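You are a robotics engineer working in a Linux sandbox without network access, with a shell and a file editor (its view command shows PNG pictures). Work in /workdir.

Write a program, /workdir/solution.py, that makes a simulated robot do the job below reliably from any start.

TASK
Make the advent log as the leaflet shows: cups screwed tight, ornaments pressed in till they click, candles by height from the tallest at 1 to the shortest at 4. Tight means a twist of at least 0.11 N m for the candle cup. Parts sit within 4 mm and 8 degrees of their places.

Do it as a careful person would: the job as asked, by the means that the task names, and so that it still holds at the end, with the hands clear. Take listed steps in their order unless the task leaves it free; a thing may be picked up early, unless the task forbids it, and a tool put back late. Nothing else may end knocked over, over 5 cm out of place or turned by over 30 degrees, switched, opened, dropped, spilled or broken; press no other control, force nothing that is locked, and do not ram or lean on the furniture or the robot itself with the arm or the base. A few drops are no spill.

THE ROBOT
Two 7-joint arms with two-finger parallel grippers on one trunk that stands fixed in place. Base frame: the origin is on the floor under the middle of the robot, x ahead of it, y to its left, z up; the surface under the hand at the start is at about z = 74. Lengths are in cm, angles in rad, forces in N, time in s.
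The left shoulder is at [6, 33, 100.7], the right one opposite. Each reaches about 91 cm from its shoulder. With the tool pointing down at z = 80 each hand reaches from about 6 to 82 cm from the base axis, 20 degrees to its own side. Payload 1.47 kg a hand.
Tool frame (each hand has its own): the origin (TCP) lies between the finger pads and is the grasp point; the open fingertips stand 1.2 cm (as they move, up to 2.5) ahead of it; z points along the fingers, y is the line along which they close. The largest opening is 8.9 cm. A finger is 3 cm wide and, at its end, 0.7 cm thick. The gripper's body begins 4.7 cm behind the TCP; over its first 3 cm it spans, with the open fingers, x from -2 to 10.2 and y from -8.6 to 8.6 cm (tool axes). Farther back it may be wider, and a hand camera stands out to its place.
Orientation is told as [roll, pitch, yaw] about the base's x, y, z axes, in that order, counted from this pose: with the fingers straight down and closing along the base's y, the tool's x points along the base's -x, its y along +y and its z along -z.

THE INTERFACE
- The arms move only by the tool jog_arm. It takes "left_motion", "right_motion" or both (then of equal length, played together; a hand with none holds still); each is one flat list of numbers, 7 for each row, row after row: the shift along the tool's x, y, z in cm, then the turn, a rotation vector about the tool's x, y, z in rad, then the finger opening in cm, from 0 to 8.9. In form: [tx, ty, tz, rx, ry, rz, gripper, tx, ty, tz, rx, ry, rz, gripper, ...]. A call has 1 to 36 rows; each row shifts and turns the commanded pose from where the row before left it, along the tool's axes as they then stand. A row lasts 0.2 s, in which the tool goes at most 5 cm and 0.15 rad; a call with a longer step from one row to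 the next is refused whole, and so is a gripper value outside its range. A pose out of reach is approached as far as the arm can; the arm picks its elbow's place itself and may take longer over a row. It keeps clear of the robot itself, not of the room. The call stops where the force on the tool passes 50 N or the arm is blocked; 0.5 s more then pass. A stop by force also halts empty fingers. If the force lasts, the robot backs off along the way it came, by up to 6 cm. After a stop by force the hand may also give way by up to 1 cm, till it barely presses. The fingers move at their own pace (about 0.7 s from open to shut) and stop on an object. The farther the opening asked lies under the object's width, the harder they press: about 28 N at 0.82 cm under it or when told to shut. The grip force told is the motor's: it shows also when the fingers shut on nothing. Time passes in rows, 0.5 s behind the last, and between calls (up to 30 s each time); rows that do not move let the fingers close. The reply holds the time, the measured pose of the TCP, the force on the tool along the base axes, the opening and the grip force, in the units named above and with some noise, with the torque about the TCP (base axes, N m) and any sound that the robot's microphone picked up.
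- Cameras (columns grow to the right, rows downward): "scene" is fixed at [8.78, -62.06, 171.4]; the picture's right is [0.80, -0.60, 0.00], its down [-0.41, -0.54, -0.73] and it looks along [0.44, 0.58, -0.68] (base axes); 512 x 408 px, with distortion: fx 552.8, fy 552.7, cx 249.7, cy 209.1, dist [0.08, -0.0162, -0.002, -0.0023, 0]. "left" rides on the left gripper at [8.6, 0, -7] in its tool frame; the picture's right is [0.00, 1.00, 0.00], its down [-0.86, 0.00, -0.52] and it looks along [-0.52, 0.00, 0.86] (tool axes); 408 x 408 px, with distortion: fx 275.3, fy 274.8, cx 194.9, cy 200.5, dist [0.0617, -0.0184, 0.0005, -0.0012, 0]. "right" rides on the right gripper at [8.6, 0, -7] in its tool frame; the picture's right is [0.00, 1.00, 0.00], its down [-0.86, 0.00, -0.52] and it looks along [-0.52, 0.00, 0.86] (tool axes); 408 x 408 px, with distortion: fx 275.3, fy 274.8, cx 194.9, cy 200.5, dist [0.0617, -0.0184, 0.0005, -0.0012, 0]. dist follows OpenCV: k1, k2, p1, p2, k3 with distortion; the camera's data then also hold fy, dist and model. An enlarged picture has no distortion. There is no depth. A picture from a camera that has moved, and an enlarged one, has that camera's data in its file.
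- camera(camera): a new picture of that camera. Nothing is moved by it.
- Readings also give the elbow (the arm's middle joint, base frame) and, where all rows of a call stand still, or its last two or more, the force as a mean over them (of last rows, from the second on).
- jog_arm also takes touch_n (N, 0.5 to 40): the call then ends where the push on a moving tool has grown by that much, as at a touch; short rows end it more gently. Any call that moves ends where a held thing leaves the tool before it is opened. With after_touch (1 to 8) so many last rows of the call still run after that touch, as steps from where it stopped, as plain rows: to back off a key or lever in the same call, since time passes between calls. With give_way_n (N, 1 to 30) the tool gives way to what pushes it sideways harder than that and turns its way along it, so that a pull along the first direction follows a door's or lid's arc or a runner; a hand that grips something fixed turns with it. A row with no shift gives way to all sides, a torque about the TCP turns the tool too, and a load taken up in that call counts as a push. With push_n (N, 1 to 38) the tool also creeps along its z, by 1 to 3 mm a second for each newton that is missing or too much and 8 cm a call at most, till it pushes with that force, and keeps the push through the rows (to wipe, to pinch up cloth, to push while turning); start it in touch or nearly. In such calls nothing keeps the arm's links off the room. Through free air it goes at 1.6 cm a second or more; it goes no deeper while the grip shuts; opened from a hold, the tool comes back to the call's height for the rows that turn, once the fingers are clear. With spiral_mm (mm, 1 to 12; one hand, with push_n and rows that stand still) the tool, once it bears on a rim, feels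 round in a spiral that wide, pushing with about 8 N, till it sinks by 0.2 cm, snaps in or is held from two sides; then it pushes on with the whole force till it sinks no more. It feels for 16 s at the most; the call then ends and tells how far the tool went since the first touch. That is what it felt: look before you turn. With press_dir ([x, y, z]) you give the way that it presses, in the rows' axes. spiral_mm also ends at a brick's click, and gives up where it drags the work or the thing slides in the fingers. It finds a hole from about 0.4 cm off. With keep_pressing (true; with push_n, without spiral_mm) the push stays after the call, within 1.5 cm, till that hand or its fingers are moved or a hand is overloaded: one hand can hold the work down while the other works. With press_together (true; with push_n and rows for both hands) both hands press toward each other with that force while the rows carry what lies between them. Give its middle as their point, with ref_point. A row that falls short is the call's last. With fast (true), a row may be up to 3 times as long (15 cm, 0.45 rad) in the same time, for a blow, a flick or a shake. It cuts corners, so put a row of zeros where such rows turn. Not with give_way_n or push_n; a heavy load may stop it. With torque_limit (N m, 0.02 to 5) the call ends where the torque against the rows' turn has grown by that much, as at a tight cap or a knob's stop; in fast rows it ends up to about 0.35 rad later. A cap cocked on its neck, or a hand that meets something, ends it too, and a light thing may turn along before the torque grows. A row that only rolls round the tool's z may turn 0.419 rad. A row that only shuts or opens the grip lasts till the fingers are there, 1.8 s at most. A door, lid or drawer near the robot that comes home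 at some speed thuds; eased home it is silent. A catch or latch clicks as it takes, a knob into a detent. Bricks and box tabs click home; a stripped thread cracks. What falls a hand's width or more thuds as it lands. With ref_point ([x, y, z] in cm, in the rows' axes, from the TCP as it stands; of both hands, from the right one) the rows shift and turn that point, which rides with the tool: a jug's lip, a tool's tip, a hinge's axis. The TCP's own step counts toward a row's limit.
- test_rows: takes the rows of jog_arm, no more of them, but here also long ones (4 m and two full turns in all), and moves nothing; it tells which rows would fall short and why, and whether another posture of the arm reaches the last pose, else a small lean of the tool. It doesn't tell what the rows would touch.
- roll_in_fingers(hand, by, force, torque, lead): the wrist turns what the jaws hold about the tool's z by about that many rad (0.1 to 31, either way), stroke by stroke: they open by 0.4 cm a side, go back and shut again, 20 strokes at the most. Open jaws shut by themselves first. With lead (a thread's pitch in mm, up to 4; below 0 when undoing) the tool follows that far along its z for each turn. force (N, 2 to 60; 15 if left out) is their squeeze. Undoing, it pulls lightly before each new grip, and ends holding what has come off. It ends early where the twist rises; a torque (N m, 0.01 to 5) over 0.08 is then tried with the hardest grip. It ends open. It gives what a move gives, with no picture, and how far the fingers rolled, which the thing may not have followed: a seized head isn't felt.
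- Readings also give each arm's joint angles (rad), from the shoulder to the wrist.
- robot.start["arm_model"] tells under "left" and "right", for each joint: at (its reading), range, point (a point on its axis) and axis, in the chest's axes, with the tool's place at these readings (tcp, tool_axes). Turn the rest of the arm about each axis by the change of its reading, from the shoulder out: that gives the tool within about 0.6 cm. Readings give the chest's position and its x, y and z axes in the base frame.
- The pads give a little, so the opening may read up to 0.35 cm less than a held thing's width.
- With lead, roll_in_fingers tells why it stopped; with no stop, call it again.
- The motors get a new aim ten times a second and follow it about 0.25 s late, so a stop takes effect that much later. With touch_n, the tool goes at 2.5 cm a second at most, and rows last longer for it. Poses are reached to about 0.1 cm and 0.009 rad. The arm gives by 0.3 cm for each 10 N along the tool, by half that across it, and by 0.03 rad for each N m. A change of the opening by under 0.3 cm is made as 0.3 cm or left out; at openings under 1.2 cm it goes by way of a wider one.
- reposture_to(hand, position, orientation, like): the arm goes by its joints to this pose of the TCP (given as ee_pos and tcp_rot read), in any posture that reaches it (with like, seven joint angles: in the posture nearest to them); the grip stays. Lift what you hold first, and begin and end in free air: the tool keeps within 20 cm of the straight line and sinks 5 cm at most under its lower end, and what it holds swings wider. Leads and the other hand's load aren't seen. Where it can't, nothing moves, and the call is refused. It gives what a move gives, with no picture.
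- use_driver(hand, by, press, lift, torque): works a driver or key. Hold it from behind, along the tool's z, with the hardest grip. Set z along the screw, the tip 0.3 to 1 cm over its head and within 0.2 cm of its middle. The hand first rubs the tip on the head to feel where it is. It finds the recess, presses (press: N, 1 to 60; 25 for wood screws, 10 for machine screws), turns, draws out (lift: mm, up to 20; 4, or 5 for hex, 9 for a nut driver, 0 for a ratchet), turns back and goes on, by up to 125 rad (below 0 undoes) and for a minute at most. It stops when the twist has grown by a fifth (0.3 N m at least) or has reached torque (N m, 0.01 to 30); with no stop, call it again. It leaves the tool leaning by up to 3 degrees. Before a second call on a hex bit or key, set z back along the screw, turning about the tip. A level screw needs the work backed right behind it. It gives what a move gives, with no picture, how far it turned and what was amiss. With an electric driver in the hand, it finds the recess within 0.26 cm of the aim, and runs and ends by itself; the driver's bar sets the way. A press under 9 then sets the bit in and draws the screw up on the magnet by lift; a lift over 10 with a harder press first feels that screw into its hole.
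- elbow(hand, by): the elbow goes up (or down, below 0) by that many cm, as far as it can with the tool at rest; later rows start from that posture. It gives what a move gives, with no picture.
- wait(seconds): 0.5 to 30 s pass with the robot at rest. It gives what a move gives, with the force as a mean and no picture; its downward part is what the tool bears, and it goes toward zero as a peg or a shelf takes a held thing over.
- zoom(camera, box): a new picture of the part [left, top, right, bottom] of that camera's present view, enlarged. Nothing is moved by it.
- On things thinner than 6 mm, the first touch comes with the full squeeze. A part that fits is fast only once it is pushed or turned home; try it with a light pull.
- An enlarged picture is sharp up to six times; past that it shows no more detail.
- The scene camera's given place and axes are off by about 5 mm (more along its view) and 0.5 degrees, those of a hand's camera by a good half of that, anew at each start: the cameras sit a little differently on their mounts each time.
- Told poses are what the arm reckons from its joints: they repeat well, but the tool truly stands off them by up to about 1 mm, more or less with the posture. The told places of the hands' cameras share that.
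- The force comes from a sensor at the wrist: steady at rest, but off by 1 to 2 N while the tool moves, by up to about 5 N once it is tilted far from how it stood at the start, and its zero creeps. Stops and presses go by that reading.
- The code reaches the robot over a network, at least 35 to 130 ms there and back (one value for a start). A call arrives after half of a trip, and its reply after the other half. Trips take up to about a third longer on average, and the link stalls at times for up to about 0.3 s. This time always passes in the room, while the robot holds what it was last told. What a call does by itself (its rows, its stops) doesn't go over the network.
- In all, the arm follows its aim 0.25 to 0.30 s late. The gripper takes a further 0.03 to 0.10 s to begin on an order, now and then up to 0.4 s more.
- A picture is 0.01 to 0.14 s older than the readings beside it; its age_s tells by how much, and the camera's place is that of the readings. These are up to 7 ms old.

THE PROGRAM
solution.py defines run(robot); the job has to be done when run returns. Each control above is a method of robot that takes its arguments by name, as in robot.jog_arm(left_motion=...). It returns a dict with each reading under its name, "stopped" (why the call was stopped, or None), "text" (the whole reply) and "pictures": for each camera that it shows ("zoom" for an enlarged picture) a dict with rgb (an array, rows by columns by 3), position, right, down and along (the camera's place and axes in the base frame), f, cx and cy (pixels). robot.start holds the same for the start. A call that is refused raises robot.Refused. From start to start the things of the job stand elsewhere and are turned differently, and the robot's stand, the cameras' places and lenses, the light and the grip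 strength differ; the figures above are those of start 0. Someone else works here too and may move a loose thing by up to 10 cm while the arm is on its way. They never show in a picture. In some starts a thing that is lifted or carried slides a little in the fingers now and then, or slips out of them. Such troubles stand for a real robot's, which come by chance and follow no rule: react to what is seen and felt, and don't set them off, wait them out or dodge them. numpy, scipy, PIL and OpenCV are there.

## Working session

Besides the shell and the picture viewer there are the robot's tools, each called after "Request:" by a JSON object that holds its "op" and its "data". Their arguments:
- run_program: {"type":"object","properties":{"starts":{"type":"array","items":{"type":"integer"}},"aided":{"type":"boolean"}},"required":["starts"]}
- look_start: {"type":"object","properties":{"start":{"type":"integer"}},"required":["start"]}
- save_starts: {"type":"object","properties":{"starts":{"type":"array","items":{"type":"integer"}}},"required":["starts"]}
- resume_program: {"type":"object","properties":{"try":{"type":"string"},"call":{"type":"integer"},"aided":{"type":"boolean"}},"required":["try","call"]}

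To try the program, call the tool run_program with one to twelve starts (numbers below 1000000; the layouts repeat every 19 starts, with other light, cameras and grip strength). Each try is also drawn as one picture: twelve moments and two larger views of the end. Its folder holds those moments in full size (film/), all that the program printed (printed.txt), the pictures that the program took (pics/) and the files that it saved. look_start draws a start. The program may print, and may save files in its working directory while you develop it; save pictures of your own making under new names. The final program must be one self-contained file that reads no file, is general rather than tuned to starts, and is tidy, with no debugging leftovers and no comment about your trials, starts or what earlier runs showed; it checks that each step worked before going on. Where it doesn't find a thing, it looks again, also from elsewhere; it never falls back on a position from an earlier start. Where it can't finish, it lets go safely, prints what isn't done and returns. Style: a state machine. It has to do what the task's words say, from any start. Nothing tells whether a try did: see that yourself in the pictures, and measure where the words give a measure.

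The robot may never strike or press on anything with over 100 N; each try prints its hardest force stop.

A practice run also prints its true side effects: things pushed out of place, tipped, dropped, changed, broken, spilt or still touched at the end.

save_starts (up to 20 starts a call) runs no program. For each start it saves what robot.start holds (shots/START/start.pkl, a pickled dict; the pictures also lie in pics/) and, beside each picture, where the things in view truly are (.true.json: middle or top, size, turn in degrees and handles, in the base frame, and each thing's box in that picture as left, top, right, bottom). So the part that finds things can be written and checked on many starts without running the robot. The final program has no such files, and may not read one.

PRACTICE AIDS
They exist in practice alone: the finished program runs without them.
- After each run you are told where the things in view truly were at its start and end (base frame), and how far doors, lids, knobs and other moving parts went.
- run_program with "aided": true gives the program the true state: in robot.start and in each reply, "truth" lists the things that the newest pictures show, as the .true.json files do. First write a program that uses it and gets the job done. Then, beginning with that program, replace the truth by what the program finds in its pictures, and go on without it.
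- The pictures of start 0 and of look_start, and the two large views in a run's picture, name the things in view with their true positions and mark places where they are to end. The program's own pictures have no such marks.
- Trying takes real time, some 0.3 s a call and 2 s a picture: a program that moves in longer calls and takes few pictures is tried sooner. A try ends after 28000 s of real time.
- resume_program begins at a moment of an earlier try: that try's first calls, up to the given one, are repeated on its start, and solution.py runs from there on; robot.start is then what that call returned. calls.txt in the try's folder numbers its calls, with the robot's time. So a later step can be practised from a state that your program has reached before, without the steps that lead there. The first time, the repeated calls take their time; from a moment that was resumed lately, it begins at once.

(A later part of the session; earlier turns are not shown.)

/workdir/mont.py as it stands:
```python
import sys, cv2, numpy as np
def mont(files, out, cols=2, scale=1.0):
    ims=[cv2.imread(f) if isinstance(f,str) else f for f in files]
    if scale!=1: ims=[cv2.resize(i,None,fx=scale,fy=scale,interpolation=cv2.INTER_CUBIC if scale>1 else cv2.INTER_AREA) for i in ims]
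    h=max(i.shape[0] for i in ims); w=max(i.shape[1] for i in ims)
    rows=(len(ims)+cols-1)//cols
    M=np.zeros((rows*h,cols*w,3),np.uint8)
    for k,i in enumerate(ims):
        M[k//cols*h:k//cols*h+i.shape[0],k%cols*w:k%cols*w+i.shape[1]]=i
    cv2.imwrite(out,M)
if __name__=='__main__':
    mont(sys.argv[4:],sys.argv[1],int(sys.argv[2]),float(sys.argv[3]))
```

```bash
cd /workdir
grep "EXP\|PLAN\|!!" runs/018_start0/dbg.txt | cut -c1-330 | head -90
```

```text
  PLAN toadstool [ 60. -23.  78.] 0 right -> SLOT [66.4 -1.3 77.9] lean 0 w 3.28 hold [0.   0.   4.19] cost 0.6 = 0.6 0.0 0.0
EXP toadstool open loop miss [-0.03 -0.    0.02] [0.06 0.08 0.  ] settled [0.03 0.07 0.06]
EXP first 0.02:(0.1 -0.0 0.0|-0.00 -0.02) 0.09:(0.2 0.4 0.4|-0.02 0.01) 0.15:(0.0 1.1 1.3|0.01 0.02) 0.20:(-0.1 0.4 2.2|0.00 0.03) 0.26:(-0.4 0.1 3.2|-0.01 0.01) 0.28:(-0.7 -0.1 3.9|0.00 0.01) 0.35:(-1.2 -0.4 4.7|-0.01 0.04) 0.39:(-1.6 -0.8 6.1|0.01 0.04) 0.54:(-1.2 -0.5 5.2|0.01 0.06) 0.55:(-1.9 -1.1 6.8|0.01 0.06) 0.58:(-2.1 -
EXP c [66.36 -1.18 80.24] err [ 0.06  0.02 -0.06] tilt 0.3 true 1
EXP reseated [-0.02 -0.12  0.6 ] c [66.35 -1.17 80.25] err [ 0.05  0.03 -0.05] tilt 0.1 true 2
EXP off 0.00 x [ 0.01 -0.02 -0.02] -0.08:(-0.1 0.0 0.0|-0.01 -0.01) 0.00:(-0.4 0.2 0.0|-0.00 0.00) 0.08:(-0.2 1.3 0.8|-0.01 0.05) 0.16:(-0.8 1.9 1.9|-0.01 0.04) 0.22:(-1.1 2.1 2.9|-0.01 0.02) 0.26:(-1.4 1.9 3.4|-0.01 0.03) 0.30:(-1.9 0.8 4.3|0.00 0.06) 0.31:(-1.8 1.5 4.8|0.01 0.04) 0.46:(-0.4 1.2 4.3|0.03 0.05) 0.46:(-0.9 0.9 5.
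EXP      c [66.38 -1.14 80.25] err [-0.02  0.06 -0.05] tilt 0.1 true 3
EXP reseated [-0.03 -0.17  0.6 ] c [66.37 -1.12 80.25] err [ 0.07 -0.02 -0.05] tilt 0.3 true 3
EXP off 0.08 x [ 0.12  0.02 -0.06] -0.07:(0.2 -0.2 0.0|0.00 0.01) 0.04:(-0.1 -0.0 0.2|-0.00 0.00) 0.07:(-0.5 0.5 1.5|-0.01 0.03) 0.19:(-1.3 0.0 1.9|0.04 0.03) 0.19:(-0.8 0.1 2.7|0.04 0.03) 0.22:(-1.2 -0.1 3.7|0.04 0.03) 0.29:(-1.6 -0.5 4.7|0.05 0.04) 0.31:(-1.7 -0.6 5.3|0.05 0.04) 0.47:(-1.5 -0.6 4.8|0.04 0.04) 0.47:(-1.7 -0.8 5
EXP      c [66.39 -1.01 80.31] err [-0.01  0.09  0.01] tilt 0.3 true 5
EXP reseated [-0.04 -0.28  0.56] c [66.39 -0.99 80.29] err [ 0.09  0.11 -0.01] tilt 0.8 true 5
EXP off 0.08 y [ 0.01 -0.04 -0.06] -0.12:(0.0 0.2 0.0|0.02 0.01) -0.02:(-0.2 0.1 0.1|-0.03 0.01) -0.01:(0.3 0.3 1.9|-0.01 0.04) -0.01:(-0.7 -0.1 4.0|-0.01 0.04) -0.01:(-1.4 -0.6 5.4|-0.01 0.04) -0.01:(-1.9 -1.2 6.6|-0.01 0.04) -0.01:(-2.5 -1.4 7.9|0.01 0.04) 0.00:(-1.5 -1.3 8.4|0.04 0.03)
EXP      c [66.53 -1.03 80.84] err [ 0.03 -0.03 -0.06] tilt 0.2 true 1
EXP   back -0.05:(-0.1 -0.2 0.0|0.01 -0.00) 0.02:(0.2 -0.1 0.4|0.02 -0.01) 0.02:(-0.3 -0.3 2.4|0.02 -0.01) 0.02:(-0.7 -0.6 4.0|0.02 -0.01) 0.02:(-1.5 -1.2 5.2|0.02 -0.01) 0.02:(-2.0 -1.7 6.6|0.03 -0.01) 0.02:(-2.5 -1.9 7.9|0.04 -0.00) 0.03:(-2.2 -2.0 8.9|0.09 -0.02)
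EXP spiral [0.03 0.12 0.01] c [66.34 -1.14 80.28] err [ 0.04  0.06 -0.02] tilt 0.2 true 3
EXP reseated [-0.09 -0.48  0.56] c [66.44 -0.79 80.29] err [ 0.14  0.31 -0.01] tilt 1.0 true 5
EXP off 0.15 x [0.07 0.03 0.08] 0.04:(0.1 0.2 0.0|-0.00 -0.00) 0.09:(0.1 -0.0 -0.3|0.01 0.01) 0.10:(-0.1 0.3 1.8|0.04 0.02) 0.11:(-0.8 -0.2 3.5|0.04 0.02) 0.12:(-1.6 -0.4 4.5|0.03 0.03) 0.15:(-1.0 0.8 4.3|0.07 0.06) 0.15:(-1.6 0.2 5.5|0.07 0.06) 0.15:(-2.0 -0.1 6.9|0.08 0.05) 0.15:(-1.8 -0.3 7.7|0.11 0.06) 0.18:(-1.2 -1.3 8.9|0.
EXP      c [66.62 -0.51 80.66] err [ 0.22  0.39 -0.14] tilt 1.7 true 8
EXP   back -0.07:(0.3 -0.1 0.3|-0.00 -0.00) 0.01:(0.1 0.0 0.2|-0.01 0.03) 0.16:(0.2 0.1 0.3|-0.03 -0.01) 0.16:(0.7 0.3 2.4|-0.01 0.01) 0.16:(-0.3 -0.3 4.1|0.00 0.00) 0.16:(-1.0 -0.8 5.3|0.01 0.01) 0.17:(-1.3 -1.2 6.6|0.02 0.01) 0.16:(-1.0 -1.3 7.4|0.08 0.00) 0.17:(-0.4 -1.1 8.5|0.09 0.00)
EXP spiral [ 0.44 -0.59  0.06] c [66.04 -0.2  80.23] err [ 0.04  0.5  -0.27] tilt 2.2 true 18
EXP reseated [-0.06 -0.57  0.49] c [66.38 -0.68 80.36] err [-0.02  0.32 -0.34] tilt 1.3 true 14
EXP off 0.15 y [0.01 0.01 0.01] -0.08:(0.1 0.2 -0.1|-0.02 0.01) 0.03:(-0.1 -0.1 -0.3|-0.01 0.03) 0.14:(-0.3 0.1 -0.3|-0.04 0.02) 0.23:(-0.0 0.1 -0.3|0.08 0.03) 0.35:(-0.2 0.2 -0.1|0.07 -0.01) 0.45:(-0.0 0.4 0.0|0.04 0.02) 0.45:(-0.5 -0.0 2.2|0.04 0.02) 0.45:(-1.0 -0.4 3.7|0.04 0.02) 0.45:(-1.5 -1.0 5.0|0.05 0.02) 0.45:(-1.9 -1.1
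EXP      c [66.64 -0.64 80.43] err [ 0.04  0.36 -0.37] tilt 1.2 true 15
EXP reseated [ 0.09 -0.52  0.58] c [66.22 -0.73 80.27] err [-0.08  0.37 -0.33] tilt 1.4 true 14
EXP off -0.15 x [ 0.02  0.08 -0.02] -0.06:(0.0 -0.0 0.1|0.01 -0.03) 0.05:(0.1 0.3 0.2|-0.00 -0.05) 0.15:(0.1 -0.0 0.0|0.02 -0.05) 0.25:(0.1 0.2 0.0|0.01 -0.04) 0.34:(0.4 0.5 0.3|0.02 -0.04) 0.36:(0.4 0.6 1.9|0.03 -0.02) 0.39:(0.3 0.4 3.4|0.05 0.00) 0.43:(0.3 0.4 3.5|0.06 0.04) 0.62:(-0.1 -0.1 3.5|0.07 -0.01)
EXP      c [66.15 -0.85 80.2 ] err [-0.05  0.35 -0.3 ] tilt 1.3 true 13
EXP reseated [ 0.08 -0.7   0.52] c [66.22 -0.57 80.33] err [ 0.02  0.53 -0.27] tilt 1.2 true 15
EXP off -0.15 y [-0.02 -0.02 -0.01] -0.01:(0.2 0.1 0.2|-0.10 -0.03) 0.10:(0.3 0.1 0.1|-0.08 -0.00) 0.19:(0.2 -0.1 0.2|-0.05 -0.02) 0.31:(0.3 0.1 0.3|-0.07 -0.01) 0.36:(0.6 0.1 1.3|-0.05 -0.00) 0.37:(0.3 -0.2 2.9|-0.03 0.04) 0.40:(0.3 -0.1 3.8|-0.02 0.06) 0.40:(-0.9 0.0 5.4|-0.01 0.06) 0.40:(-1.3 -0.2 6.7|-0.01 0.08) 0.40:(-1.9 -
EXP      c [66.17 -0.43 80.46] err [-0.03  0.57 -0.24] tilt 1.3 true 15
EXP reseated [ 0.03 -0.43  0.78] c [66.26 -0.83 80.07] err [-0.04  0.27 -0.53] tilt 1.6 true 12
EXP off 0.22 x [-0.03 -0.03  0.02] -0.05:(-0.2 -0.1 0.0|-0.10 -0.03) 0.07:(-0.0 -0.2 0.1|-0.09 -0.03) 0.19:(-0.1 -0.3 -0.1|-0.10 -0.04) 0.29:(-0.0 -0.4 0.0|-0.11 -0.05) 0.34:(-0.1 -0.4 0.1|-0.10 -0.04) 0.37:(-0.2 -0.2 1.3|-0.08 -0.01) 0.37:(-0.6 -0.4 2.6|-0.08 -0.01) 0.37:(-1.2 -1.0 4.0|-0.08 -0.01) 0.38:(-1.7 -1.5 5.3|-0.08 -0.
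EXP      c [66.43 -0.57 80.11] err [-0.07  0.43 -0.59] tilt 1.3 true 15
EXP reseated [ 0.07 -0.13  0.93] c [66.22 -1.14 79.92] err [-0.18  0.06 -0.68] tilt 1.6 true 10
EXP off 0.22 y [0.05 0.04 0.02] -0.02:(0.0 0.1 0.1|0.01 -0.00) 0.10:(0.0 0.2 0.0|0.00 -0.01) 0.14:(-0.0 0.1 0.0|0.02 -0.00) 0.25:(0.0 0.1 -0.2|0.00 -0.01) 0.34:(0.0 0.3 0.3|0.02 0.02) 0.34:(-0.5 -0.2 2.4|0.02 0.02) 0.34:(-1.1 -0.6 3.8|0.02 0.02) 0.34:(-1.9 -1.1 5.3|0.03 0.02) 0.35:(-2.0 -1.4 6.5|0.04 0.02) 0.33:(-1.8 -1.6 7.5|0.
EXP      c [66.41 -1.17 80.13] err [-0.19  0.13 -0.67] tilt 1.0 true 12
EXP   back -0.08:(-0.1 -0.4 -0.1|-0.03 -0.01) 0.03:(-0.2 -0.4 0.0|-0.02 -0.01) 0.16:(-0.1 -0.3 -0.1|-0.01 -0.02) 0.23:(-0.1 -0.4 -0.2|0.01 0.01) 0.32:(-0.1 -0.3 -0.2|-0.01 -0.01) 0.44:(-0.2 -1.1 0.1|0.01 -0.06) 0.49:(-0.2 -0.8 1.2|0.01 -0.06) 0.52:(-0.1 -0.7 1.9|0.00 -0.04) 0.58:(-0.6 -0.9 3.0|-0.01 -0.04) 0.60:(-0.9 -1.3 3.5|-0
EXP reseated [-0.03 -0.15  1.  ] c [66.31 -1.13 79.85] err [-0.09  0.07 -0.65] tilt 1.7 true 9
EXP off 0.32 x [ 0.05 -0.02 -0.03] 0.05:(0.2 -0.0 0.1|0.00 0.06) 0.04:(0.3 -0.1 0.1|0.01 0.06) 0.19:(0.1 -0.3 -0.1|0.03 0.08) 0.24:(0.2 -0.3 1.2|0.05 0.09) 0.24:(-0.2 -0.5 2.8|0.05 0.09) 0.24:(-0.9 -1.0 4.1|0.05 0.08) 0.24:(-1.5 -1.6 5.4|0.05 0.08) 0.24:(-2.2 -2.2 6.7|0.05 0.08) 0.24:(-2.2 -2.3 7.7|0.09 0.09) 0.25:(-1.2 -2.1 8.7
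EXP      c [66.54 -0.77 80.15] err [-0.06  0.13 -0.65] tilt 1.5 true 9
EXP   back -0.12:(-0.1 0.2 0.0|0.01 0.02) -0.02:(-0.2 -0.1 0.2|0.00 0.02) 0.08:(-0.2 0.0 0.0|-0.02 0.03) 0.19:(-0.2 0.1 0.2|0.00 0.02) 0.29:(0.0 0.2 0.2|0.00 0.01) 0.38:(0.5 -0.8 0.4|0.01 -0.03) 0.43:(0.1 -0.4 1.3|0.02 -0.04) 0.50:(-0.3 -0.7 2.8|0.05 -0.02) 0.53:(-0.7 -0.9 3.4|0.05 -0.02) 0.57:(-1.5 -1.2 4.4|0.01 -0.02) 0.58:(-1
EXP reseated [ 0.09 -0.06  1.29] c [66.18 -1.23 79.56] err [-0.22 -0.03 -0.94] tilt 1.9 true 10
EXP off 0.32 y [ 0.02 -0.09  0.  ] -0.06:(-0.1 -0.2 0.0|0.00 -0.02) 0.05:(-0.1 -0.3 0.2|-0.02 -0.00) 0.15:(-0.3 -0.2 0.1|-0.02 -0.01) 0.18:(-0.0 -0.0 1.5|-0.00 0.00) 0.18:(-1.4 -1.1 3.9|-0.00 0.00) 0.18:(-2.1 -1.6 5.3|-0.00 0.00) 0.18:(-2.8 -2.2 6.6|-0.00 0.00) 0.18:(-2.9 -2.4 7.7|0.04 -0.01) 0.18:(-1.9 -2.1 8.3|0.04 -0.01)
EXP      c [66.46 -1.27 79.93] err [-0.24  0.03 -0.87] tilt 1.9 true 10
EXP   back -0.04:(-0.0 0.1 0.0|0.02 -0.03) 0.08:(-0.4 -0.0 0.1|0.05 0.01) 0.18:(-0.2 0.1 -0.1|0.01 -0.00) 0.29:(-0.2 0.1 0.1|0.03 0.01) 0.33:(0.2 1.0 1.0|0.03 0.07) 0.32:(1.5 2.4 1.2|0.01 0.03) 0.44:(0.1 2.5 2.1|0.03 0.05) 0.46:(0.9 2.7 2.8|0.01 0.05) 0.50:(-1.4 1.5 4.2|0.04 0.05) 0.52:(-0.7 1.6 5.5|0.02 0.05) 0.52:(-0.9 1.6 5.5
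EXP reseated [ 0.11 -0.14  1.32] c [66.17 -1.14 79.53] err [-0.23  0.06 -0.97] tilt 1.7 true 11
  PLAN cone [ 67. -23.  77.] 0 right -> SLOT [58.3  6.2 77.9] lean 0 w 2.88 hold [0.   0.   4.15] cost 1.2 = 1.1 0.1 0.0
EXP cone open loop miss [ 0.03  0.01 -0.03] [-0.18 -0.01  0.12] settled [ 0.02 -0.09  0.01]
EXP first -0.03:(-0.0 0.1 0.2|-0.01 0.03) 0.08:(-0.1 0.1 0.3|0.00 0.02) 0.12:(0.5 0.4 1.5|0.03 0.02) 0.15:(0.5 0.8 2.4|0.06 0.05) 0.37:(0.3 0.3 0.4|0.03 0.03) 0.47:(0.3 0.1 0.8|0.04 0.04) 0.58:(0.3 0.1 0.7|0.03 0.04) 0.69:(0.1 0.1 0.5|0.05 0.04) 0.79:(-0.0 0.1 0.4|0.00 0.08)
EXP c [58.39  5.84 80.45] err [-0.01  0.04 -0.05] tilt 0.1 true 1
EXP reseated [ 0.04 -0.01  0.78] c [58.39  5.84 80.46] err [-0.01  0.04  0.16] tilt 0.1 true 0
EXP off 0.00 x [ 0.04  0.01 -0.02] -0.06:(0.1 0.0 0.1|0.01 -0.01) 0.05:(-0.1 -0.0 0.1|0.01 0.01) 0.13:(0.2 -0.4 0.4|0.02 -0.01) 0.17:(0.7 -0.8 1.6|0.03 -0.04) 0.38:(1.1 -0.9 -0.2|0.05 -0.02) 0.37:(2.3 -1.2 -0.1|0.02 -0.03) 0.50:(0.9 -0.8 0.6|0.05 -0.08) 0.59:(0.5 -0.5 0.1|0.05 -0.04) 0.74:(0.3 -0.1 0.2|0.03 -0.03)
EXP      c [58.39  5.85 80.72] err [-0.01  0.05  0.12] tilt 0.1 true 0
EXP reseated [ 0.12 -0.05  0.77] c [58.31  5.88 80.47] err [-0.09  0.08  0.17] tilt 0.3 true 1
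EXP off 0.08 x [-0.04  0.01  0.04] 0.01:(0.2 0.1 0.2|-0.01 0.02) 0.10:(0.1 -0.1 0.2|0.01 0.01) 0.16:(-0.0 0.1 1.0|0.00 0.00) 0.17:(-0.2 0.5 2.5|-0.01 0.00) 0.42:(-1.3 -0.8 -0.2|-0.05 0.03) 0.42:(-2.7 0.1 0.3|-0.04 0.02) 0.42:(-2.8 1.0 1.8|-0.04 0.02) 0.54:(-2.6 0.9 1.2|0.00 -0.01) 0.68:(-1.2 0.0 0.7|-0.02 0.03)
EXP      c [58.37  5.82 80.79] err [-0.13  0.02  0.19] tilt 0.2 true 1
EXP reseated [ 0.14 -0.07  0.79] c [58.29  5.9  80.45] err [-0.11  0.1   0.15] tilt 0.2 true 1
EXP off 0.08 y [0.04 0.05 0.15] 0.09:(-0.2 -0.1 -0.1|0.01 0.01) 0.14:(-0.2 -0.2 0.1|0.01 -0.01) 0.16:(-0.0 -0.9 1.3|-0.01 -0.05) 0.37:(0.3 -1.8 0.2|-0.00 -0.10) 0.46:(0.3 -0.6 0.6|-0.00 -0.10) 0.57:(0.4 -0.2 0.0|0.02 -0.10) 0.57:(0.3 0.0 0.1|0.02 -0.10) 0.73:(0.1 -0.1 0.1|-0.01 -0.12)
EXP      c [58.29  5.89 80.72] err [-0.11  0.09  0.22] tilt 0.2 true 1
EXP reseated [ 0.15 -0.04  0.77] c [58.28  5.87 80.47] err [-0.12  0.07  0.17] tilt 0.2 true 1
EXP off 0.15 x [0.02 0.05 0.  ] -0.06:(0.0 -0.0 0.1|-0.01 -0.01) 0.08:(-0.1 -0.0 0.1|-0.00 0.02) 0.13:(-0.3 -0.8 0.9|-0.02 -0.02) 0.13:(-1.7 0.6 3.2|-0.03 -0.07) 0.13:(-1.6 0.6 3.2|-0.03 -0.07) 0.13:(-0.8 -0.2 4.4|-0.03 -0.05) 0.13:(-1.9 2.9 6.7|-0.03 -0.07) 0.13:(-2.1 2.0 7.5|-0.03 -0.05) 0.14:(-2.1 2.6 8.9|-0.03 -0.05)
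EXP      c [58.39  5.79 81.33] err [-0.11  0.09  0.13] tilt 0.3 true 1
EXP   back 0.00:(-0.1 0.1 0.0|0.00 0.00) 0.11:(0.1 0.0 0.0|-0.01 0.00) 0.21:(0.3 0.3 0.6|-0.00 0.02) 0.31:(0.2 0.2 0.0|0.01 0.04) 0.40:(0.2 0.2 0.2|0.02 0.03) 0.52:(-0.1 0.2 0.1|-0.00 0.02) 0.63:(0.0 0.0 0.0|0.02 0.00)
EXP reseated [0.12 0.02 0.8 ] c [58.31  5.81 80.44] err [-0.09  0.11  0.14] tilt 0.3 true 3
EXP off 0.15 y [ 0.07 -0.04  0.11] 0.04:(0.0 0.0 -0.2|0.01 0.01) 0.13:(0.0 -0.4 0.0|0.01 0.01) 0.16:(0.3 -0.7 0.2|0.02 -0.02) 0.23:(0.4 -0.9 1.4|0.04 -0.05) 0.45:(0.6 -2.0 0.1|0.07 -0.09) 0.45:(0.5 -2.1 -0.3|0.07 -0.09) 0.47:(0.2 -2.9 0.8|0.07 -0.10) 0.58:(0.0 -3.1 1.2|0.06 -0.10) 0.69:(0.2 -3.1 1.6|0.07 -0.12)
EXP      c [58.3   5.77 80.75] err [-0.1   0.07  0.05] tilt 0.3 true 2
EXP reseated [ 0.13 -0.    0.86] c [58.3   5.83 80.38] err [-0.1   0.13  0.08] tilt 0.2 true 2
EXP off -0.15 x [0.02 0.03 0.01] -0.01:(0.1 0.0 0.2|0.03 0.00) 0.09:(0.1 0.1 0.3|-0.01 0.01) 0.14:(0.6 -0.6 1.2|0.01 -0.02) 0.16:(0.8 -0.1 2.5|0.04 -0.05) 0.17:(1.4 0.4 4.1|0.04 -0.06) 0.17:(1.4 1.3 5.3|0.04 -0.07) 0.21:(1.7 1.5 6.1|0.06 -0.04) 0.66:(2.4 -1.4 0.7|0.08 -0.05)
EXP      c [58.28  5.89 80.72] err [-0.12  0.09  0.02] tilt 0.4 true 1
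EXP reseated [0.16 0.03 0.96] c [58.26  5.8  80.28] err [-0.14  0.1  -0.12] tilt 0.1 true 2
EXP off -0.15 y [ 0.02  0.04 -0.06] -0.10:(0.1 0.2 0.1|0.01 0.01) 0.02:(0.1 -0.1 0.2|0.00 0.01) 0.13:(-0.1 -0.1 0.5|0.01 0.03) 0.23:(0.1 -0.1 0.2|0.00 0.03) 0.25:(-0.2 0.3 2.1|-0.01 0.02) 0.25:(-0.3 1.2 4.1|-0.01 0.02) 0.26:(-0.5 2.0 5.4|-0.01 0.02) 0.26:(-0.6 2.6 6.8|-0.01 0.01) 0.26:(-0.6 2.7 6.8|-0.01 0.01) 0.27:(-0.8 3.7 8.3
EXP      c [58.35  5.87 81.01] err [-0.05  0.07 -0.19] tilt 0.6 true 0
EXP   back -0.12:(-0.0 0.1 -0.1|-0.01 0.02) -0.01:(-0.1 0.1 -0.1|-0.03 -0.00) 0.10:(-0.1 0.1 0.0|-0.02 0.01) 0.19:(-0.2 0.1 0.0|-0.01 0.01) 0.29:(-0.1 -0.4 0.4|-0.01 -0.00) 0.31:(-0.1 -0.5 1.9|-0.02 -0.02) 0.54:(-0.2 -1.5 0.3|-0.02 -0.07) 0.64:(-0.2 -0.5 0.5|-0.02 -0.08)
EXP reseated [0.18 0.03 0.96] c [58.25  5.8  80.28] err [-0.05  0.1  -0.02] tilt 0.1 true 0
EXP off 0.22 x [-0.01 -0.   -0.01] -0.02:(0.1 0.4 -0.1|0.01 -0.01) 0.06:(0.1 0.1 0.7|0.00 0.00) 0.06:(0.0 0.6 2.6|0.00 0.00) 0.06:(-0.1 1.5 4.2|0.00 0.00) 0.06:(-0.3 2.3 5.4|0.01 -0.01) 0.06:(-0.5 3.2 7.0|0.01 -0.01) 0.06:(-0.7 4.0 8.5|0.00 -0.01)
EXP      c [58.45  5.63 81.22] err [-0.15  0.13 -0.08] tilt 0.2 true 0
EXP   back -0.05:(0.1 0.1 -0.1|-0.01 0.03) 0.03:(0.1 0.3 -0.1|0.00 0.02) 0.13:(0.1 0.1 0.0|-0.02 -0.01) 0.28:(0.3 0.3 0.1|-0.02 0.04) 0.38:(0.3 0.3 0.2|-0.01 -0.00) 0.46:(0.1 0.2 0.1|-0.02 0.01) 0.58:(-0.1 0.3 0.3|-0.01 0.03) 0.68:(-0.1 0.2 0.2|-0.01 0.03)
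EXP reseated [0.19 0.09 0.97] c [58.24  5.74 80.27] err [-0.06  0.14 -0.03] tilt 0.1 true 2
EXP off 0.22 y [-0.06 -0.05  0.1 ] 0.04:(0.0 -0.1 0.2|-0.03 0.01) 0.13:(0.2 -0.4 0.4|0.00 0.00) 0.15:(0.1 -0.3 1.8|0.01 -0.02) 0.15:(0.3 -0.9 2.3|0.01 -0.02) 0.16:(0.2 -1.2 3.2|0.01 -0.02) 0.17:(-0.1 -1.0 4.5|0.01 -0.03) 0.20:(0.8 -1.1 5.3|-0.01 -0.08) 0.62:(0.0 -3.1 1.8|-0.01 -0.09)
EXP      c [58.2   5.7  80.65] err [-0.1   0.1  -0.05] tilt 0.3 true 2
EXP reseated [0.27 0.04 1.02] c [58.15  5.79 80.22] err [-0.15  0.19 -0.18] tilt 0.4 true 2
EXP off 0.32 x [-0.06  0.01  0.08] 0.02:(-0.1 -0.3 0.2|-0.01 0.01) 0.14:(0.1 0.0 0.0|0.00 0.03) 0.16:(0.1 -0.2 1.3|0.00 0.01) 0.16:(0.2 -0.8 1.7|0.00 0.01) 0.16:(-0.2 0.9 3.9|-0.01 0.01) 0.17:(-0.2 1.6 5.3|0.00 -0.00) 0.17:(-0.3 0.4 5.8|-0.01 0.01) 0.17:(-0.3 1.0 7.3|0.00 0.00) 0.18:(-0.6 1.6 8.5|0.00 -0.01)
EXP      c [58.44  5.58 81.04] err [-0.16  0.18 -0.26] tilt 0.4 true 1
EXP   back 0.02:(-0.1 0.1 0.2|-0.01 0.01) 0.13:(-0.0 0.3 0.3|-0.03 0.03) 0.22:(-0.4 0.1 0.4|-0.01 0.03) 0.30:(-0.1 -0.0 0.4|0.00 0.04) 0.47:(0.2 0.2 -0.2|0.02 0.04) 0.46:(0.2 0.2 0.0|0.02 0.05) 0.62:(0.4 -0.1 0.0|0.01 0.04)
EXP reseated [0.25 0.03 1.02] c [58.16  5.8  80.22] err [-0.14  0.2  -0.08] tilt 0.6 true 0
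EXP off 0.32 y [-0.02 -0.    0.07] -0.01:(-0.0 0.1 -0.1|0.00 0.01) 0.02:(0.2 -0.2 1.4|0.01 -0.01) 0.02:(0.2 0.6 2.6|0.01 -0.01) 0.02:(-0.1 1.6 4.1|0.01 -0.01) 0.02:(-0.4 2.5 5.5|0.01 -0.02) 0.02:(0.7 2.8 6.8|0.00 -0.01) 0.02:(-0.6 4.1 8.4|0.01 -0.02)
EXP      c [57.98  5.58 81.2 ] err [-0.12  0.18 -0.1 ] tilt 0.6 true 0
EXP   back -0.04:(0.1 -0.1 -0.1|-0.01 0.01) 0.08:(0.0 -0.1 -0.1|0.00 0.01) 0.17:(0.1 0.2 0.1|-0.00 0.02) 0.16:(0.1 0.3 0.1|-0.00 0.02) 0.30:(0.2 -0.8 -0.5|0.02 0.09) 0.43:(0.1 -0.1 0.0|0.00 0.07) 0.54:(0.1 -0.2 0.0|-0.00 0.09) 0.66:(0.3 -0.1 -0.1|0.01 0.08)
EXP reseated [0.3  0.08 0.96] c [58.12  5.75 80.28] err [-0.18  0.15 -0.02] tilt 0.5 true 0
  PLAN toadstool [ 66. -11.  78.] 0 left -> SLOT [65.7 14.  77.9] lean 14 w 3.28 hold [0.36 0.   4.65] cost 1.7 = 1.2 0.3 0.1
EXP toadstool open loop miss [0.04 0.02 0.02] [ 0.05 -0.14  0.13] settled [ 0.01  0.   -0.01]
```

```bash
cd /workdir && python3 - <<'EOF'
import re,glob
for f in sorted(glob.glob('runs/018_start*/dbg.txt')):
    print(f); n=0
    for l in open(f):
        if 'PLAN' in l: print(l[:120].rstrip()); n=0
        elif '!!' in l: print(l[:120].rstrip())
        elif l.startswith('  inhand'): print(l[:170].rstrip())
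        elif l.startswith('EXP'):
            n+=1
            if n<=7:
                l=re.sub(r'(-?[\d.]+):\((\S+) (\S+) (\S+)\|\S+ \S+\)',lambda m:'%s:%s'%(m.group(1),m.group(4)),l)
                print('    ',l[4:200].rstrip())
EOF
```

```text
runs/018_start0/dbg.txt
  PLAN toadstool [ 60. -23.  78.] 0 right -> SLOT [66.4 -1.3 77.9] lean 0 w 3.28 hold [0.   0.   4.19] cost 0.6 = 0.6 0.
  inhand d2 toadstool foot moved [-0.01 -0.04  0.  ] axis [0.27 0.46] yaw 0.0 c [66.31 -1.4  82.69] err [ 0.01 -0.   -0.11] tilt 0.5 true 0 [9.36 9.73]
     toadstool open loop miss [-0.03 -0.    0.02] [0.06 0.08 0.  ] settled [0.03 0.07 0.06]
     first 0.02:0.0 0.09:0.4 0.15:1.3 0.20:2.2 0.26:3.2 0.28:3.9 0.35:4.7 0.39:6.1 0.54:5.2 0.55:6.8 0.58:7.6 0.58:7.5 0.61:8.7
     c [66.36 -1.18 80.24] err [ 0.06  0.02 -0.06] tilt 0.3 true 1
     reseated [-0.02 -0.12  0.6 ] c [66.35 -1.17 80.25] err [ 0.05  0.03 -0.05] tilt 0.1 true 2
     off 0.00 x [ 0.01 -0.02 -0.02] -0.08:0.0 0.00:0.0 0.08:0.8 0.16:1.9 0.22:2.9 0.26:3.4 0.30:4.3 0.31:4.8 0.46:4.3 0.46:5.9 0.48:6.9 0.51:8.0 0.55:8.2
          c [66.38 -1.14 80.25] err [-0.02  0.06 -0.05] tilt 0.1 true 3
     reseated [-0.03 -0.17  0.6 ] c [66.37 -1.12 80.25] err [ 0.07 -0.02 -0.05] tilt 0.3 true 3
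  PLAN cone [ 67. -23.  77.] 0 right -> SLOT [58.3  6.2 77.9] lean 0 w 2.88 hold [0.   0.   4.15] cost 1.2 = 1.1 0.1 0.0
  inhand d4 cone foot moved [-0.03 -0.04 -0.02] axis [0.36 0.28] yaw -0.1 c [58.28  6.34 83.06] err [-0.02  0.04 -0.04] tilt 0.5 true 0 [11.61 14.76]
     cone open loop miss [ 0.03  0.01 -0.03] [-0.18 -0.01  0.12] settled [ 0.02 -0.09  0.01]
     first -0.03:0.2 0.08:0.3 0.12:1.5 0.15:2.4 0.37:0.4 0.47:0.8 0.58:0.7 0.69:0.5 0.79:0.4
     c [58.39  5.84 80.45] err [-0.01  0.04 -0.05] tilt 0.1 true 1
     reseated [ 0.04 -0.01  0.78] c [58.39  5.84 80.46] err [-0.01  0.04  0.16] tilt 0.1 true 0
     off 0.00 x [ 0.04  0.01 -0.02] -0.06:0.1 0.05:0.1 0.13:0.4 0.17:1.6 0.38:-0.2 0.37:-0.1 0.50:0.6 0.59:0.1 0.74:0.2
          c [58.39  5.85 80.72] err [-0.01  0.05  0.12] tilt 0.1 true 0
     reseated [ 0.12 -0.05  0.77] c [58.31  5.88 80.47] err [-0.09  0.08  0.17] tilt 0.3 true 1
  PLAN toadstool [ 66. -11.  78.] 0 left -> SLOT [65.7 14.  77.9] lean 14 w 3.28 hold [0.36 0.   4.65] cost 1.7 = 1.2 0.
  inhand d6 toadstool foot moved [-0.04  0.03 -0.01] axis [ 0.79 -0.6 ] yaw -0.0 c [65.77 14.14 82.65] err [ 0.07  0.04 -0.05] tilt 1.0 true 0 [8.46 8.8 ]
     toadstool open loop miss [0.04 0.02 0.02] [ 0.05 -0.14  0.13] settled [ 0.01  0.   -0.01]
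     first -0.02:0.0 0.07:-0.1 0.13:0.2 0.16:1.7 0.23:3.0 0.25:3.6 0.30:4.5 0.35:5.7 0.32:5.8 0.35:7.2 0.53:6.6 0.54:7.4 0.54:8.2
     c [65.66 13.82 80.31] err [ 0.06 -0.08  0.01] tilt 0.4 true 3
     reseated [-0.12  0.06  0.53] c [65.67 13.83 80.32] err [ 0.07 -0.07  0.02] tilt 0.4 true 3
     off 0.00 x [0.01 0.01 0.01] -0.03:0.0 0.11:0.0 0.13:0.9 0.17:1.9 0.25:3.4 0.26:4.0 0.31:4.8 0.34:5.9 0.37:7.0 0.38:7.4 0.55:6.8 0.56:7.6 0.58:8.5
          c [65.78 13.73 80.29] err [ 0.08 -0.07 -0.01] tilt 0.3 true 6
     reseated [-0.1   0.01  0.53] c [65.65 13.87 80.33] err [ 0.05 -0.03  0.03] tilt 0.6 true 3
runs/018_start11/dbg.txt
  PLAN toadstool [ 60. -17.  78.] 0 right -> SLOT [59.4 -2.6 77.9] lean 0 w 3.28 hold [0.   0.   4.19] cost 0.6 = 0.6 0.
  inhand d2 toadstool foot moved [0.1  0.05 0.01] axis [-1.41 -0.44] yaw -0.0 c [59.5  -2.78 82.68] err [-0.1   0.02 -0.02] tilt 1.5 true 0 [ 9.97 10.81]
     toadstool open loop miss [-0.04  0.01  0.01] [ 0.1  -0.1  -0.01] settled [-0.02  0.03  0.12]
     first -0.02:-0.1 0.07:0.4 0.11:1.5 0.17:3.1 0.20:3.3 0.23:4.7 0.30:6.1 0.31:7.0 0.35:8.0 0.35:8.6
     c [59.41 -2.64 80.5 ] err [-0.09  0.06 -0.  ] tilt 0.2 true 3
     reseated [-0.07  0.09  0.33] c [59.41 -2.67 80.52] err [-0.19  0.03  0.02] tilt 0.1 true 6
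     off 0.00 x [-0.03  0.03 -0.03] -0.08:0.4 0.04:-0.1 0.14:0.2 0.28:0.1 0.36:1.0 0.40:2.1 0.46:3.5 0.47:4.2 0.51:5.0 0.52:5.6 0.55:5.9 0.56:7.4 0.62:9.0
          c [59.5  -2.68 80.45] err [-0.2   0.12 -0.05] tilt 0.2 true 8
     reseated [-0.11  0.09  0.39] c [59.45 -2.67 80.46] err [-0.25  0.03 -0.04] tilt 0.1 true 7
  PLAN cone [ 60. -29.  77.] 0 right -> SLOT [51.6  5.3 77.9] lean 0 w 2.88 hold [0.   0.   4.15] cost 1.2 = 1.1 0.1 0.0
  inhand d4 cone foot moved [-0.05 -0.08  0.01] axis [0.4  1.49] yaw -0.0 c [51.58  5.28 83.11] err [-0.02 -0.02  0.01] tilt 1.5 true 1 [10.98 12.86]
     cone open loop miss [-0.    0.05 -0.05] [ 0.11  0.26 -0.11] settled [0.07 0.01 0.02]
     first -0.13:0.0 -0.03:0.2 0.09:0.6 0.12:2.4 0.15:4.1 0.15:4.6 0.15:6.4 0.67:0.4 0.67:0.4 0.80:0.5
     c [51.63  5.13 80.43] err [ 0.03  0.03 -0.07] tilt 0.3 true 1
     reseated [ 0.03 -0.01  0.8 ] c [51.61  5.16 80.43] err [0.01 0.06 0.13] tilt 0.3 true 0
     off 0.00 x [-0.02 -0.01 -0.01] -0.04:0.2 0.08:0.1 0.12:1.3 0.13:2.8 0.30:-1.1 0.30:-0.5 0.30:1.5 0.44:1.6 0.65:0.4
          c [51.54  5.21 80.78] err [-0.06  0.01  0.18] tilt 0.1 true 1
     reseated [ 0.04 -0.02  0.75] c [51.6   5.17 80.48] err [-0.1   0.07  0.18] tilt 0.0 true 0
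  PLAN toadstool [ 53. -29.  78.] 0 right -> SLOT [59.5 12.9 77.9] lean 7 w 3.28 hold [0.18 0.   4.68] cost 1.6 = 1.1 0.
  inhand d6 toadstool foot moved [-0.06  0.11 -0.02] axis [ 1.01 -1.65] yaw -0.0 c [59.43 12.9  82.7 ] err [-0.17  0.   -0.  ] tilt 1.9 true 0 [10.68 11.46]
     toadstool open loop miss [-0.04  0.03  0.07] [-0.15 -0.05 -0.07] settled [-0.01  0.03  0.06]
     first -0.10:0.1 0.08:0.7 0.07:2.6 0.08:3.5 0.31:2.9 0.32:3.6 0.35:4.6 0.37:5.1 0.51:5.0 0.54:6.4 0.57:7.5 0.58:7.9 0.61:8.8
     c [59.56 13.01 80.24] err [-0.14  0.01 -0.06] tilt 0.1 true 4
     reseated [-0.1   0.01  0.6 ] c [59.56 13.01 80.25] err [-0.14  0.01 -0.05] tilt 0.2 true 4
     off 0.00 x [ 0.05 -0.03  0.  ] -0.13:0.8 -0.06:1.5 -0.23:8.5
          c [59.5  13.17 81.03] err [-0.1  -0.03 -0.07] tilt 0.2 true 3
       back -0.06:0.0 0.07:0.3 0.10:1.6 0.15:1.5 0.21:2.4 0.24:3.1 0.33:3.9 0.35:4.5 0.38:5.5 0.39:5.9 0.41:6.8 0.48:7.6 0.48:9.8
runs/018_start4/dbg.txt
  PLAN toadstool [ 66. -15.  78.] 0 right -> SLOT [54.7  4.8 77.9] lean 0 w 3.28 hold [0.   0.   4.19] cost 0.6 = 0.6 0.
  inhand d3 toadstool foot moved [ 0.04 -0.03 -0.01] axis [-0.72  0.21] yaw -0.0 c [54.81  4.79 82.71] err [0.01 0.09 0.01] tilt 0.7 true 0 [11.27 11.87]
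     toadstool open loop miss [ 0.02 -0.07 -0.05] [-0.1  -0.04 -0.11] settled [-0.   -0.05 -0.08]
     first -0.10:0.1 0.00:0.3 0.09:0.2 0.16:1.1 0.22:2.0 0.33:3.1 0.45:2.5 0.46:2.9 0.52:4.3 0.58:5.0 0.59:5.4 0.64:6.4 0.71:7.7
     c [54.8   4.89 80.14] err [-0.    0.09 -0.06] tilt 0.1 true 2
     reseated [-0.08 -0.03  0.7 ] c [54.81  4.89 80.15] err [ 0.01  0.09 -0.05] tilt 0.1 true 2
     off 0.00 x [ 0.05 -0.07  0.01] -0.06:0.5 0.03:1.1 0.12:1.8 0.17:2.9 0.31:2.5 0.31:2.7 0.38:4.3 0.43:5.3 0.43:6.0 0.51:6.4 0.56:7.9 0.56:8.5
          c [54.83  4.92 80.14] err [0.03 0.02 0.04] tilt 0.1 true 2
     reseated [-0.09 -0.05  0.71] c [54.83  4.91 80.14] err [0.03 0.11 0.04] tilt 0.3 true 2
  PLAN cone [ 59. -15.  77.] 0 right -> SLOT [60.6 -4.4 77.9] lean 0 w 2.88 hold [0.   0.   4.15] cost 1.2 = 1.1 0.1 0.0
  inhand d6 cone foot moved [-0.05  0.01  0.01] axis [ 1.45 -0.39] yaw -0.1 c [60.52 -4.3  83.08] err [-0.08  0.1  -0.02] tilt 1.5 true 0 [12.39 14.93]
     cone open loop miss [-0.03 -0.03 -0.02] [0.02 0.11 0.1 ] settled [-0.02 -0.03 -0.05]
     first -0.05:0.4 0.02:0.6 0.05:2.3 0.11:3.8 0.11:4.6 0.11:6.3 0.12:7.6 0.12:9.1
     c [60.82 -4.79 81.12] err [0.02 0.01 0.02] tilt 0.0 true 2
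     spiral [ 0.16 -0.    0.92] c [60.72 -4.83 80.32] err [ 0.02 -0.03  0.02] tilt 1.9 true 3
     reseated [ 0.13 -0.02  0.97] c [60.75 -4.81 80.27] err [-0.05  0.09 -0.03] tilt 1.9 true 1
     off 0.00 x [ 0.    0.01 -0.06] -0.10:0.0 0.00:0.0 0.13:-0.1 0.22:-0.3 0.31:-0.3 0.42:-0.2 0.53:-0.3 0.65:-0.2
          c [60.77 -4.82 80.62] err [-0.03  0.08 -0.08] tilt 1.9 true 1
runs/018_start6/dbg.txt
  PLAN toadstool [ 66. -25.  78.] 0 right -> SLOT [56.2 -7.9 77.9] lean 0 w 3.28 hold [0.   0.   4.19] cost 0.6 = 0.6 0.
  inhand d2 toadstool foot moved [-0.    0.1   0.02] axis [-0.17 -1.75] yaw -0.0 c [56.27 -7.99 82.7 ] err [-0.03  0.01 -0.  ] tilt 1.8 true 3 [11.52 12.24]
     toadstool open loop miss [ 0.04  0.02 -0.01] [ 0.06 -0.04 -0.  ] settled [-0.02 -0.08 -0.02]
     first -0.04:-0.1 0.07:0.1 0.11:0.6 0.13:1.5 0.22:3.1 0.24:3.6 0.31:4.7 0.31:5.1 0.34:6.3 0.51:6.1 0.51:6.8 0.53:8.2
     c [56.23 -7.93 80.32] err [-0.07  0.07  0.02] tilt 0.1 true 2
     reseated [-0.02 -0.06  0.52] c [56.23 -7.92 80.33] err [-0.07  0.08  0.03] tilt 0.0 true 2
     off 0.00 x [-0.01  0.12  0.02] -0.03:0.1 0.10:0.2 0.16:1.1 0.21:2.1 0.26:3.5 0.28:4.4 0.34:5.3 0.35:6.0 0.39:6.3 0.55:6.2 0.58:8.0 0.58:8.4
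          c [56.36 -8.   80.3 ] err [-0.04 -0.   -0.  ] tilt 0.2 true 4
     reseated [-0.   -0.02  0.52] c [56.21 -7.96 80.33] err [-0.09  0.04  0.03] tilt 0.1 true 2
  PLAN toadstool [ 59. -37.  78.] 0 right -> SLOT [71.7 -6.4 77.9] lean 7 w 3.28 hold [0.18 0.   4.68] cost 1.1 = 1.1 0.
  inhand d6 toadstool foot moved [ 0.04 -0.03  0.03] axis [-0.61 -0.16] yaw 0.1 c [71.74 -6.29 82.66] err [-0.06 -0.09 -0.04] tilt 0.6 true 0 [10.23 10.78]
     toadstool open loop miss [-0.04 -0.04 -0.04] [0.12 0.24 0.03] settled [0.06 0.02 0.07]
     first 0.04:0.1 0.10:0.6 0.20:1.0 0.24:2.0 0.29:2.8 0.32:3.5 0.48:3.2 0.48:3.6 0.52:4.5 0.58:5.6 0.58:6.3 0.63:6.9 0.61:7.6 0.66:8.6
     c [71.23 -6.25 80.19] err [-0.07 -0.15 -0.01] tilt 0.3 true 2
     reseated [-0.03 -0.02  0.65] c [71.22 -6.25 80.2 ] err [-0.08 -0.15  0.  ] tilt 0.3 true 2
     off 0.00 x [-0.04  0.06  0.01] -0.02:0.0 0.04:0.4 0.08:1.2 0.19:2.6 0.22:3.2 0.24:3.3 0.38:3.6 0.42:4.3 0.44:5.5 0.45:5.9 0.49:6.8 0.53:7.8 0.53:7.9 0.58:8.7
          c [71.28 -6.17 80.18] err [-0.02 -0.07 -0.02] tilt 0.4 true 3
     reseated [-0.05 -0.05  0.67] c [71.25 -6.2  80.19] err [-0.05 -0.1  -0.01] tilt 0.6 true 2
```

```bash
cd /workdir && ls -l --time-style=full-iso runs/018_start0/ | cut -c30-120 | head -30; ls -l --time-style=full-iso runs/017_start*/dbg.txt runs/017_start*/survey_0[01]*.pkl | cut -c30-140; nproc; free -g | head -2
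```

```text
896 1970-01-01 00:00:00.000000000 +0000 calls.txt
036 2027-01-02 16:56:07.973435712 +0000 d001.pkl
577 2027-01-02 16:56:07.978066874 +0000 d001_confirm_toadstool.jpg
921 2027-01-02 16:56:19.887453202 +0000 d002.pkl
860 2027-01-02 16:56:19.888103113 +0000 d002_inhand_toadstool.jpg
782 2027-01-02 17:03:08.361453444 +0000 d003.pkl
100 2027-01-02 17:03:08.364807128 +0000 d003_confirm_cone.jpg
082 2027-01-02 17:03:20.066502607 +0000 d004.pkl
938 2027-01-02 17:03:20.067034628 +0000 d004_inhand_cone.jpg
532 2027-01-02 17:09:07.533468593 +0000 d005.pkl
098 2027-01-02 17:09:07.536781277 +0000 d005_confirm_toadstool.jpg
269 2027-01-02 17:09:19.957469117 +0000 d006.pkl
070 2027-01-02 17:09:19.961238384 +0000 d006_inhand_toadstool.jpg
342 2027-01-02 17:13:23.972179224 +0000 dbg.txt
096 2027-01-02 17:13:41.521480149 +0000 film
837 1970-01-01 00:00:00.000000000 +0000 film.png
288 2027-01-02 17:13:21.518435049 +0000 pics
674 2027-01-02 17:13:23.975848807 +0000 printed.txt
955 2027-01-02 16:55:57.342921507 +0000 scene_0034.pkl
955 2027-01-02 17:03:04.866728426 +0000 scene_0495.pkl
955 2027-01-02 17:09:01.423455915 +0000 scene_0858.pkl
955 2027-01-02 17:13:23.975848807 +0000 scene_1109.pkl
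764 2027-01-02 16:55:04.985696098 +0000 solution.py
968 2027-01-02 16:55:37.373434422 +0000 survey_0034.pkl
853 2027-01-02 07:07:18.909291938 +0000 runs/017_start0/dbg.txt
218 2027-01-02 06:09:23.275344050 +0000 runs/017_start0/survey_0034.pkl
032 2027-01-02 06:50:53.179449070 +0000 runs/017_start10/dbg.txt
861 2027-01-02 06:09:35.395344561 +0000 runs/017_start10/survey_0042.pkl
427 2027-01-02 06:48:27.403442922 +0000 runs/017_start11/dbg.txt
089 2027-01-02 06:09:31.819344411 +0000 runs/017_start11/survey_0039.pkl
473 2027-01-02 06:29:55.323396016 +0000 runs/017_start18/dbg.txt
052 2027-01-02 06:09:34.643344530 +0000 runs/017_start18/survey_0042.pkl
009 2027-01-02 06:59:34.635471064 +0000 runs/017_start4/dbg.txt
137 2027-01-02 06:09:52.123345267 +0000 runs/017_start4/survey_0040.pkl
250 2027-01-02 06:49:53.485609004 +0000 runs/017_start6/dbg.txt
923 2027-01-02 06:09:53.155345311 +0000 runs/017_start6/survey_0043.pkl
2
               total        used        free      shared  buff/cache   available
Mem:               3           0           3           0           0           3
```

```bash
cd /workdir && cat dlib.py; ls runs/017_start11/*.jpg | tail -22; grep -n "d5[0-9] " runs/017_start11/dbg.txt | cut -c1-200
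```

```text
from dev import *
import json,os
K={k.name:k for k in KIT}
def unpack(t):
    l,b,fl,P=t
    return Scene(Pose(*l),[Pose(*x) for x in b],Pose(*fl),[Part(K[n],Pose(p,R)) for n,p,R in P])
def load_scene(f): return unpack(pickle.load(open(f,'rb')))
def dload(run,start,n):
    D_='runs/%03d_start%d/'%(run,start); d=pickle.load(open(D_+'d%03d.pkl'%n,'rb')); V=[]
    for v in d['views']:
        if len(v)>5: pic=dict(v[5]); pic['rgb']=cv2.imdecode(pic['rgb'],1)
        else:
            Z=[int(l.split()[0]) for l in open(D_+'calls.txt') if 'zoom' in l]; F=sorted(glob.glob(D_+'pics/*_zoom.png'),key=lambda f:int(os.path.basename(f).split('_')[0]))
            f=F[Z.index(v[0])][:-4] if v[0] in Z and Z.index(v[0])<len(F) else ''
            if not os.path.exists(f+'.png'): return None
            pic=json.load(open(f+'.json')); pic['rgb']=cv2.imread(f+'.png')[...,::-1]
        V.append(View(pic,Camera(v[1],Pose(v[2],v[3])),v[4].astype(float)))
    sc=unpack(d['scene']); k=K[d['kind']]; poses=[q and Pose(*q) for q in d['poses']]
    return k,poses,V,sc,d['truth']
def bench_at(start,sc):
    b=Bench(FakeRobot(start)); b.scene=sc
    for a in b.arms: a.q=a.home; a.pose=a.aim=a.tool_at(a.q)
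    return b
runs/017_start11/d033_confirm_toadstool.jpg
runs/017_start11/d034_confirm_toadstool.jpg
runs/017_start11/d035_confirm_toadstool.jpg
runs/017_start11/d036_inhand_toadstool.jpg
runs/017_start11/d037_confirm_toadstool.jpg
runs/017_start11/d038_confirm_toadstool.jpg
runs/017_start11/d039_examine_star.jpg
runs/017_start11/d040_confirm_star.jpg
runs/017_start11/d041_examine_star.jpg
runs/017_start11/d042_confirm_star.jpg
runs/017_start11/d043_examine_star.jpg
runs/017_start11/d044_confirm_star.jpg
runs/017_start11/d045_inhand_star.jpg
runs/017_start11/d046_confirm_star.jpg
runs/017_start11/d047_confirm_shortestcandle.jpg
runs/017_start11/d048_inhand_shortestcandle.jpg
runs/017_start11/d049_examine_shortestcandle.jpg
runs/017_start11/d050_confirm_shortestcandle.jpg
runs/017_start11/d051_inhand_shortestcandle.jpg
runs/017_start11/d052_inhand_shortestcandle.jpg
runs/017_start11/d053_inhand_shortestcandle.jpg
runs/017_start11/d054_inhand_shortestcandle.jpg
745:  confirm d50 shortest candle moved [0.02 0.04 0.01] c [59.33 27.15 78.06] err [ 0.23 -0.25  0.76] tilt 31.5 true 29 [3.94 5.05]
757:  inhand d51 shortest candle foot moved [-0.01  0.03 -0.7 ] axis [ 0.02 -1.04] yaw 0.0 c [54.72  9.75 84.55] err [-0.08 -0.05  0.15] tilt 1.0 true 9 [12.09 13.43]
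768:  inhand d52 shortest candle foot moved [-0.03 -0.   -0.02] axis [ 0.7  -0.34] yaw -0.0 c [54.35  9.77 86.2 ] err [-0.15  0.07  0.2 ] tilt 0.8 true 8 [11.9  12.06]
778:  inhand d53 shortest candle foot moved [-0.02 -0.04 -0.02] axis [0.67 0.46] yaw -0.0 c [54.34  9.8  86.13] err [-0.16  0.    0.13] tilt 0.8 true 8 [12.18 12.25]
788:  inhand d54 shortest candle foot moved [-0.03  0.02 -0.02] axis [ 1.09 -0.2 ] yaw -0.0 c [54.36  9.76 86.2 ] err [-0.14  0.06  0.1 ] tilt 1.1 true 8 [12.19 12.25]
```

```bash
cd /workdir && python3 mont.py v/m.png 2 1.0 runs/017_start11/d047*.jpg runs/017_start11/d048*.jpg runs/017_start11/d051*.jpg runs/017_start11/d053*.jpg runs/017_start0/d056*.jpg runs/017_start0/d053*.jpg; grep -n "d4[78] " runs/017_start11/dbg.txt | cut -c1-200
```

```text
682:  confirm d47 shortest candle moved [ 0.22 -0.33  0.  ] c [58.75 27.99 76.65] err [ 0.15 -0.21 -0.25] tilt 0.0 true 0 [5.43 5.47]
693:  inhand d48 shortest candle foot moved [-0.22  0.69  0.14] axis [  4.55 -13.93] yaw -1.2 c [54.52  9.98 85.27] err [ 0.02 -0.12 -0.23] tilt 14.8 true 0 [12.11 14.25]
```

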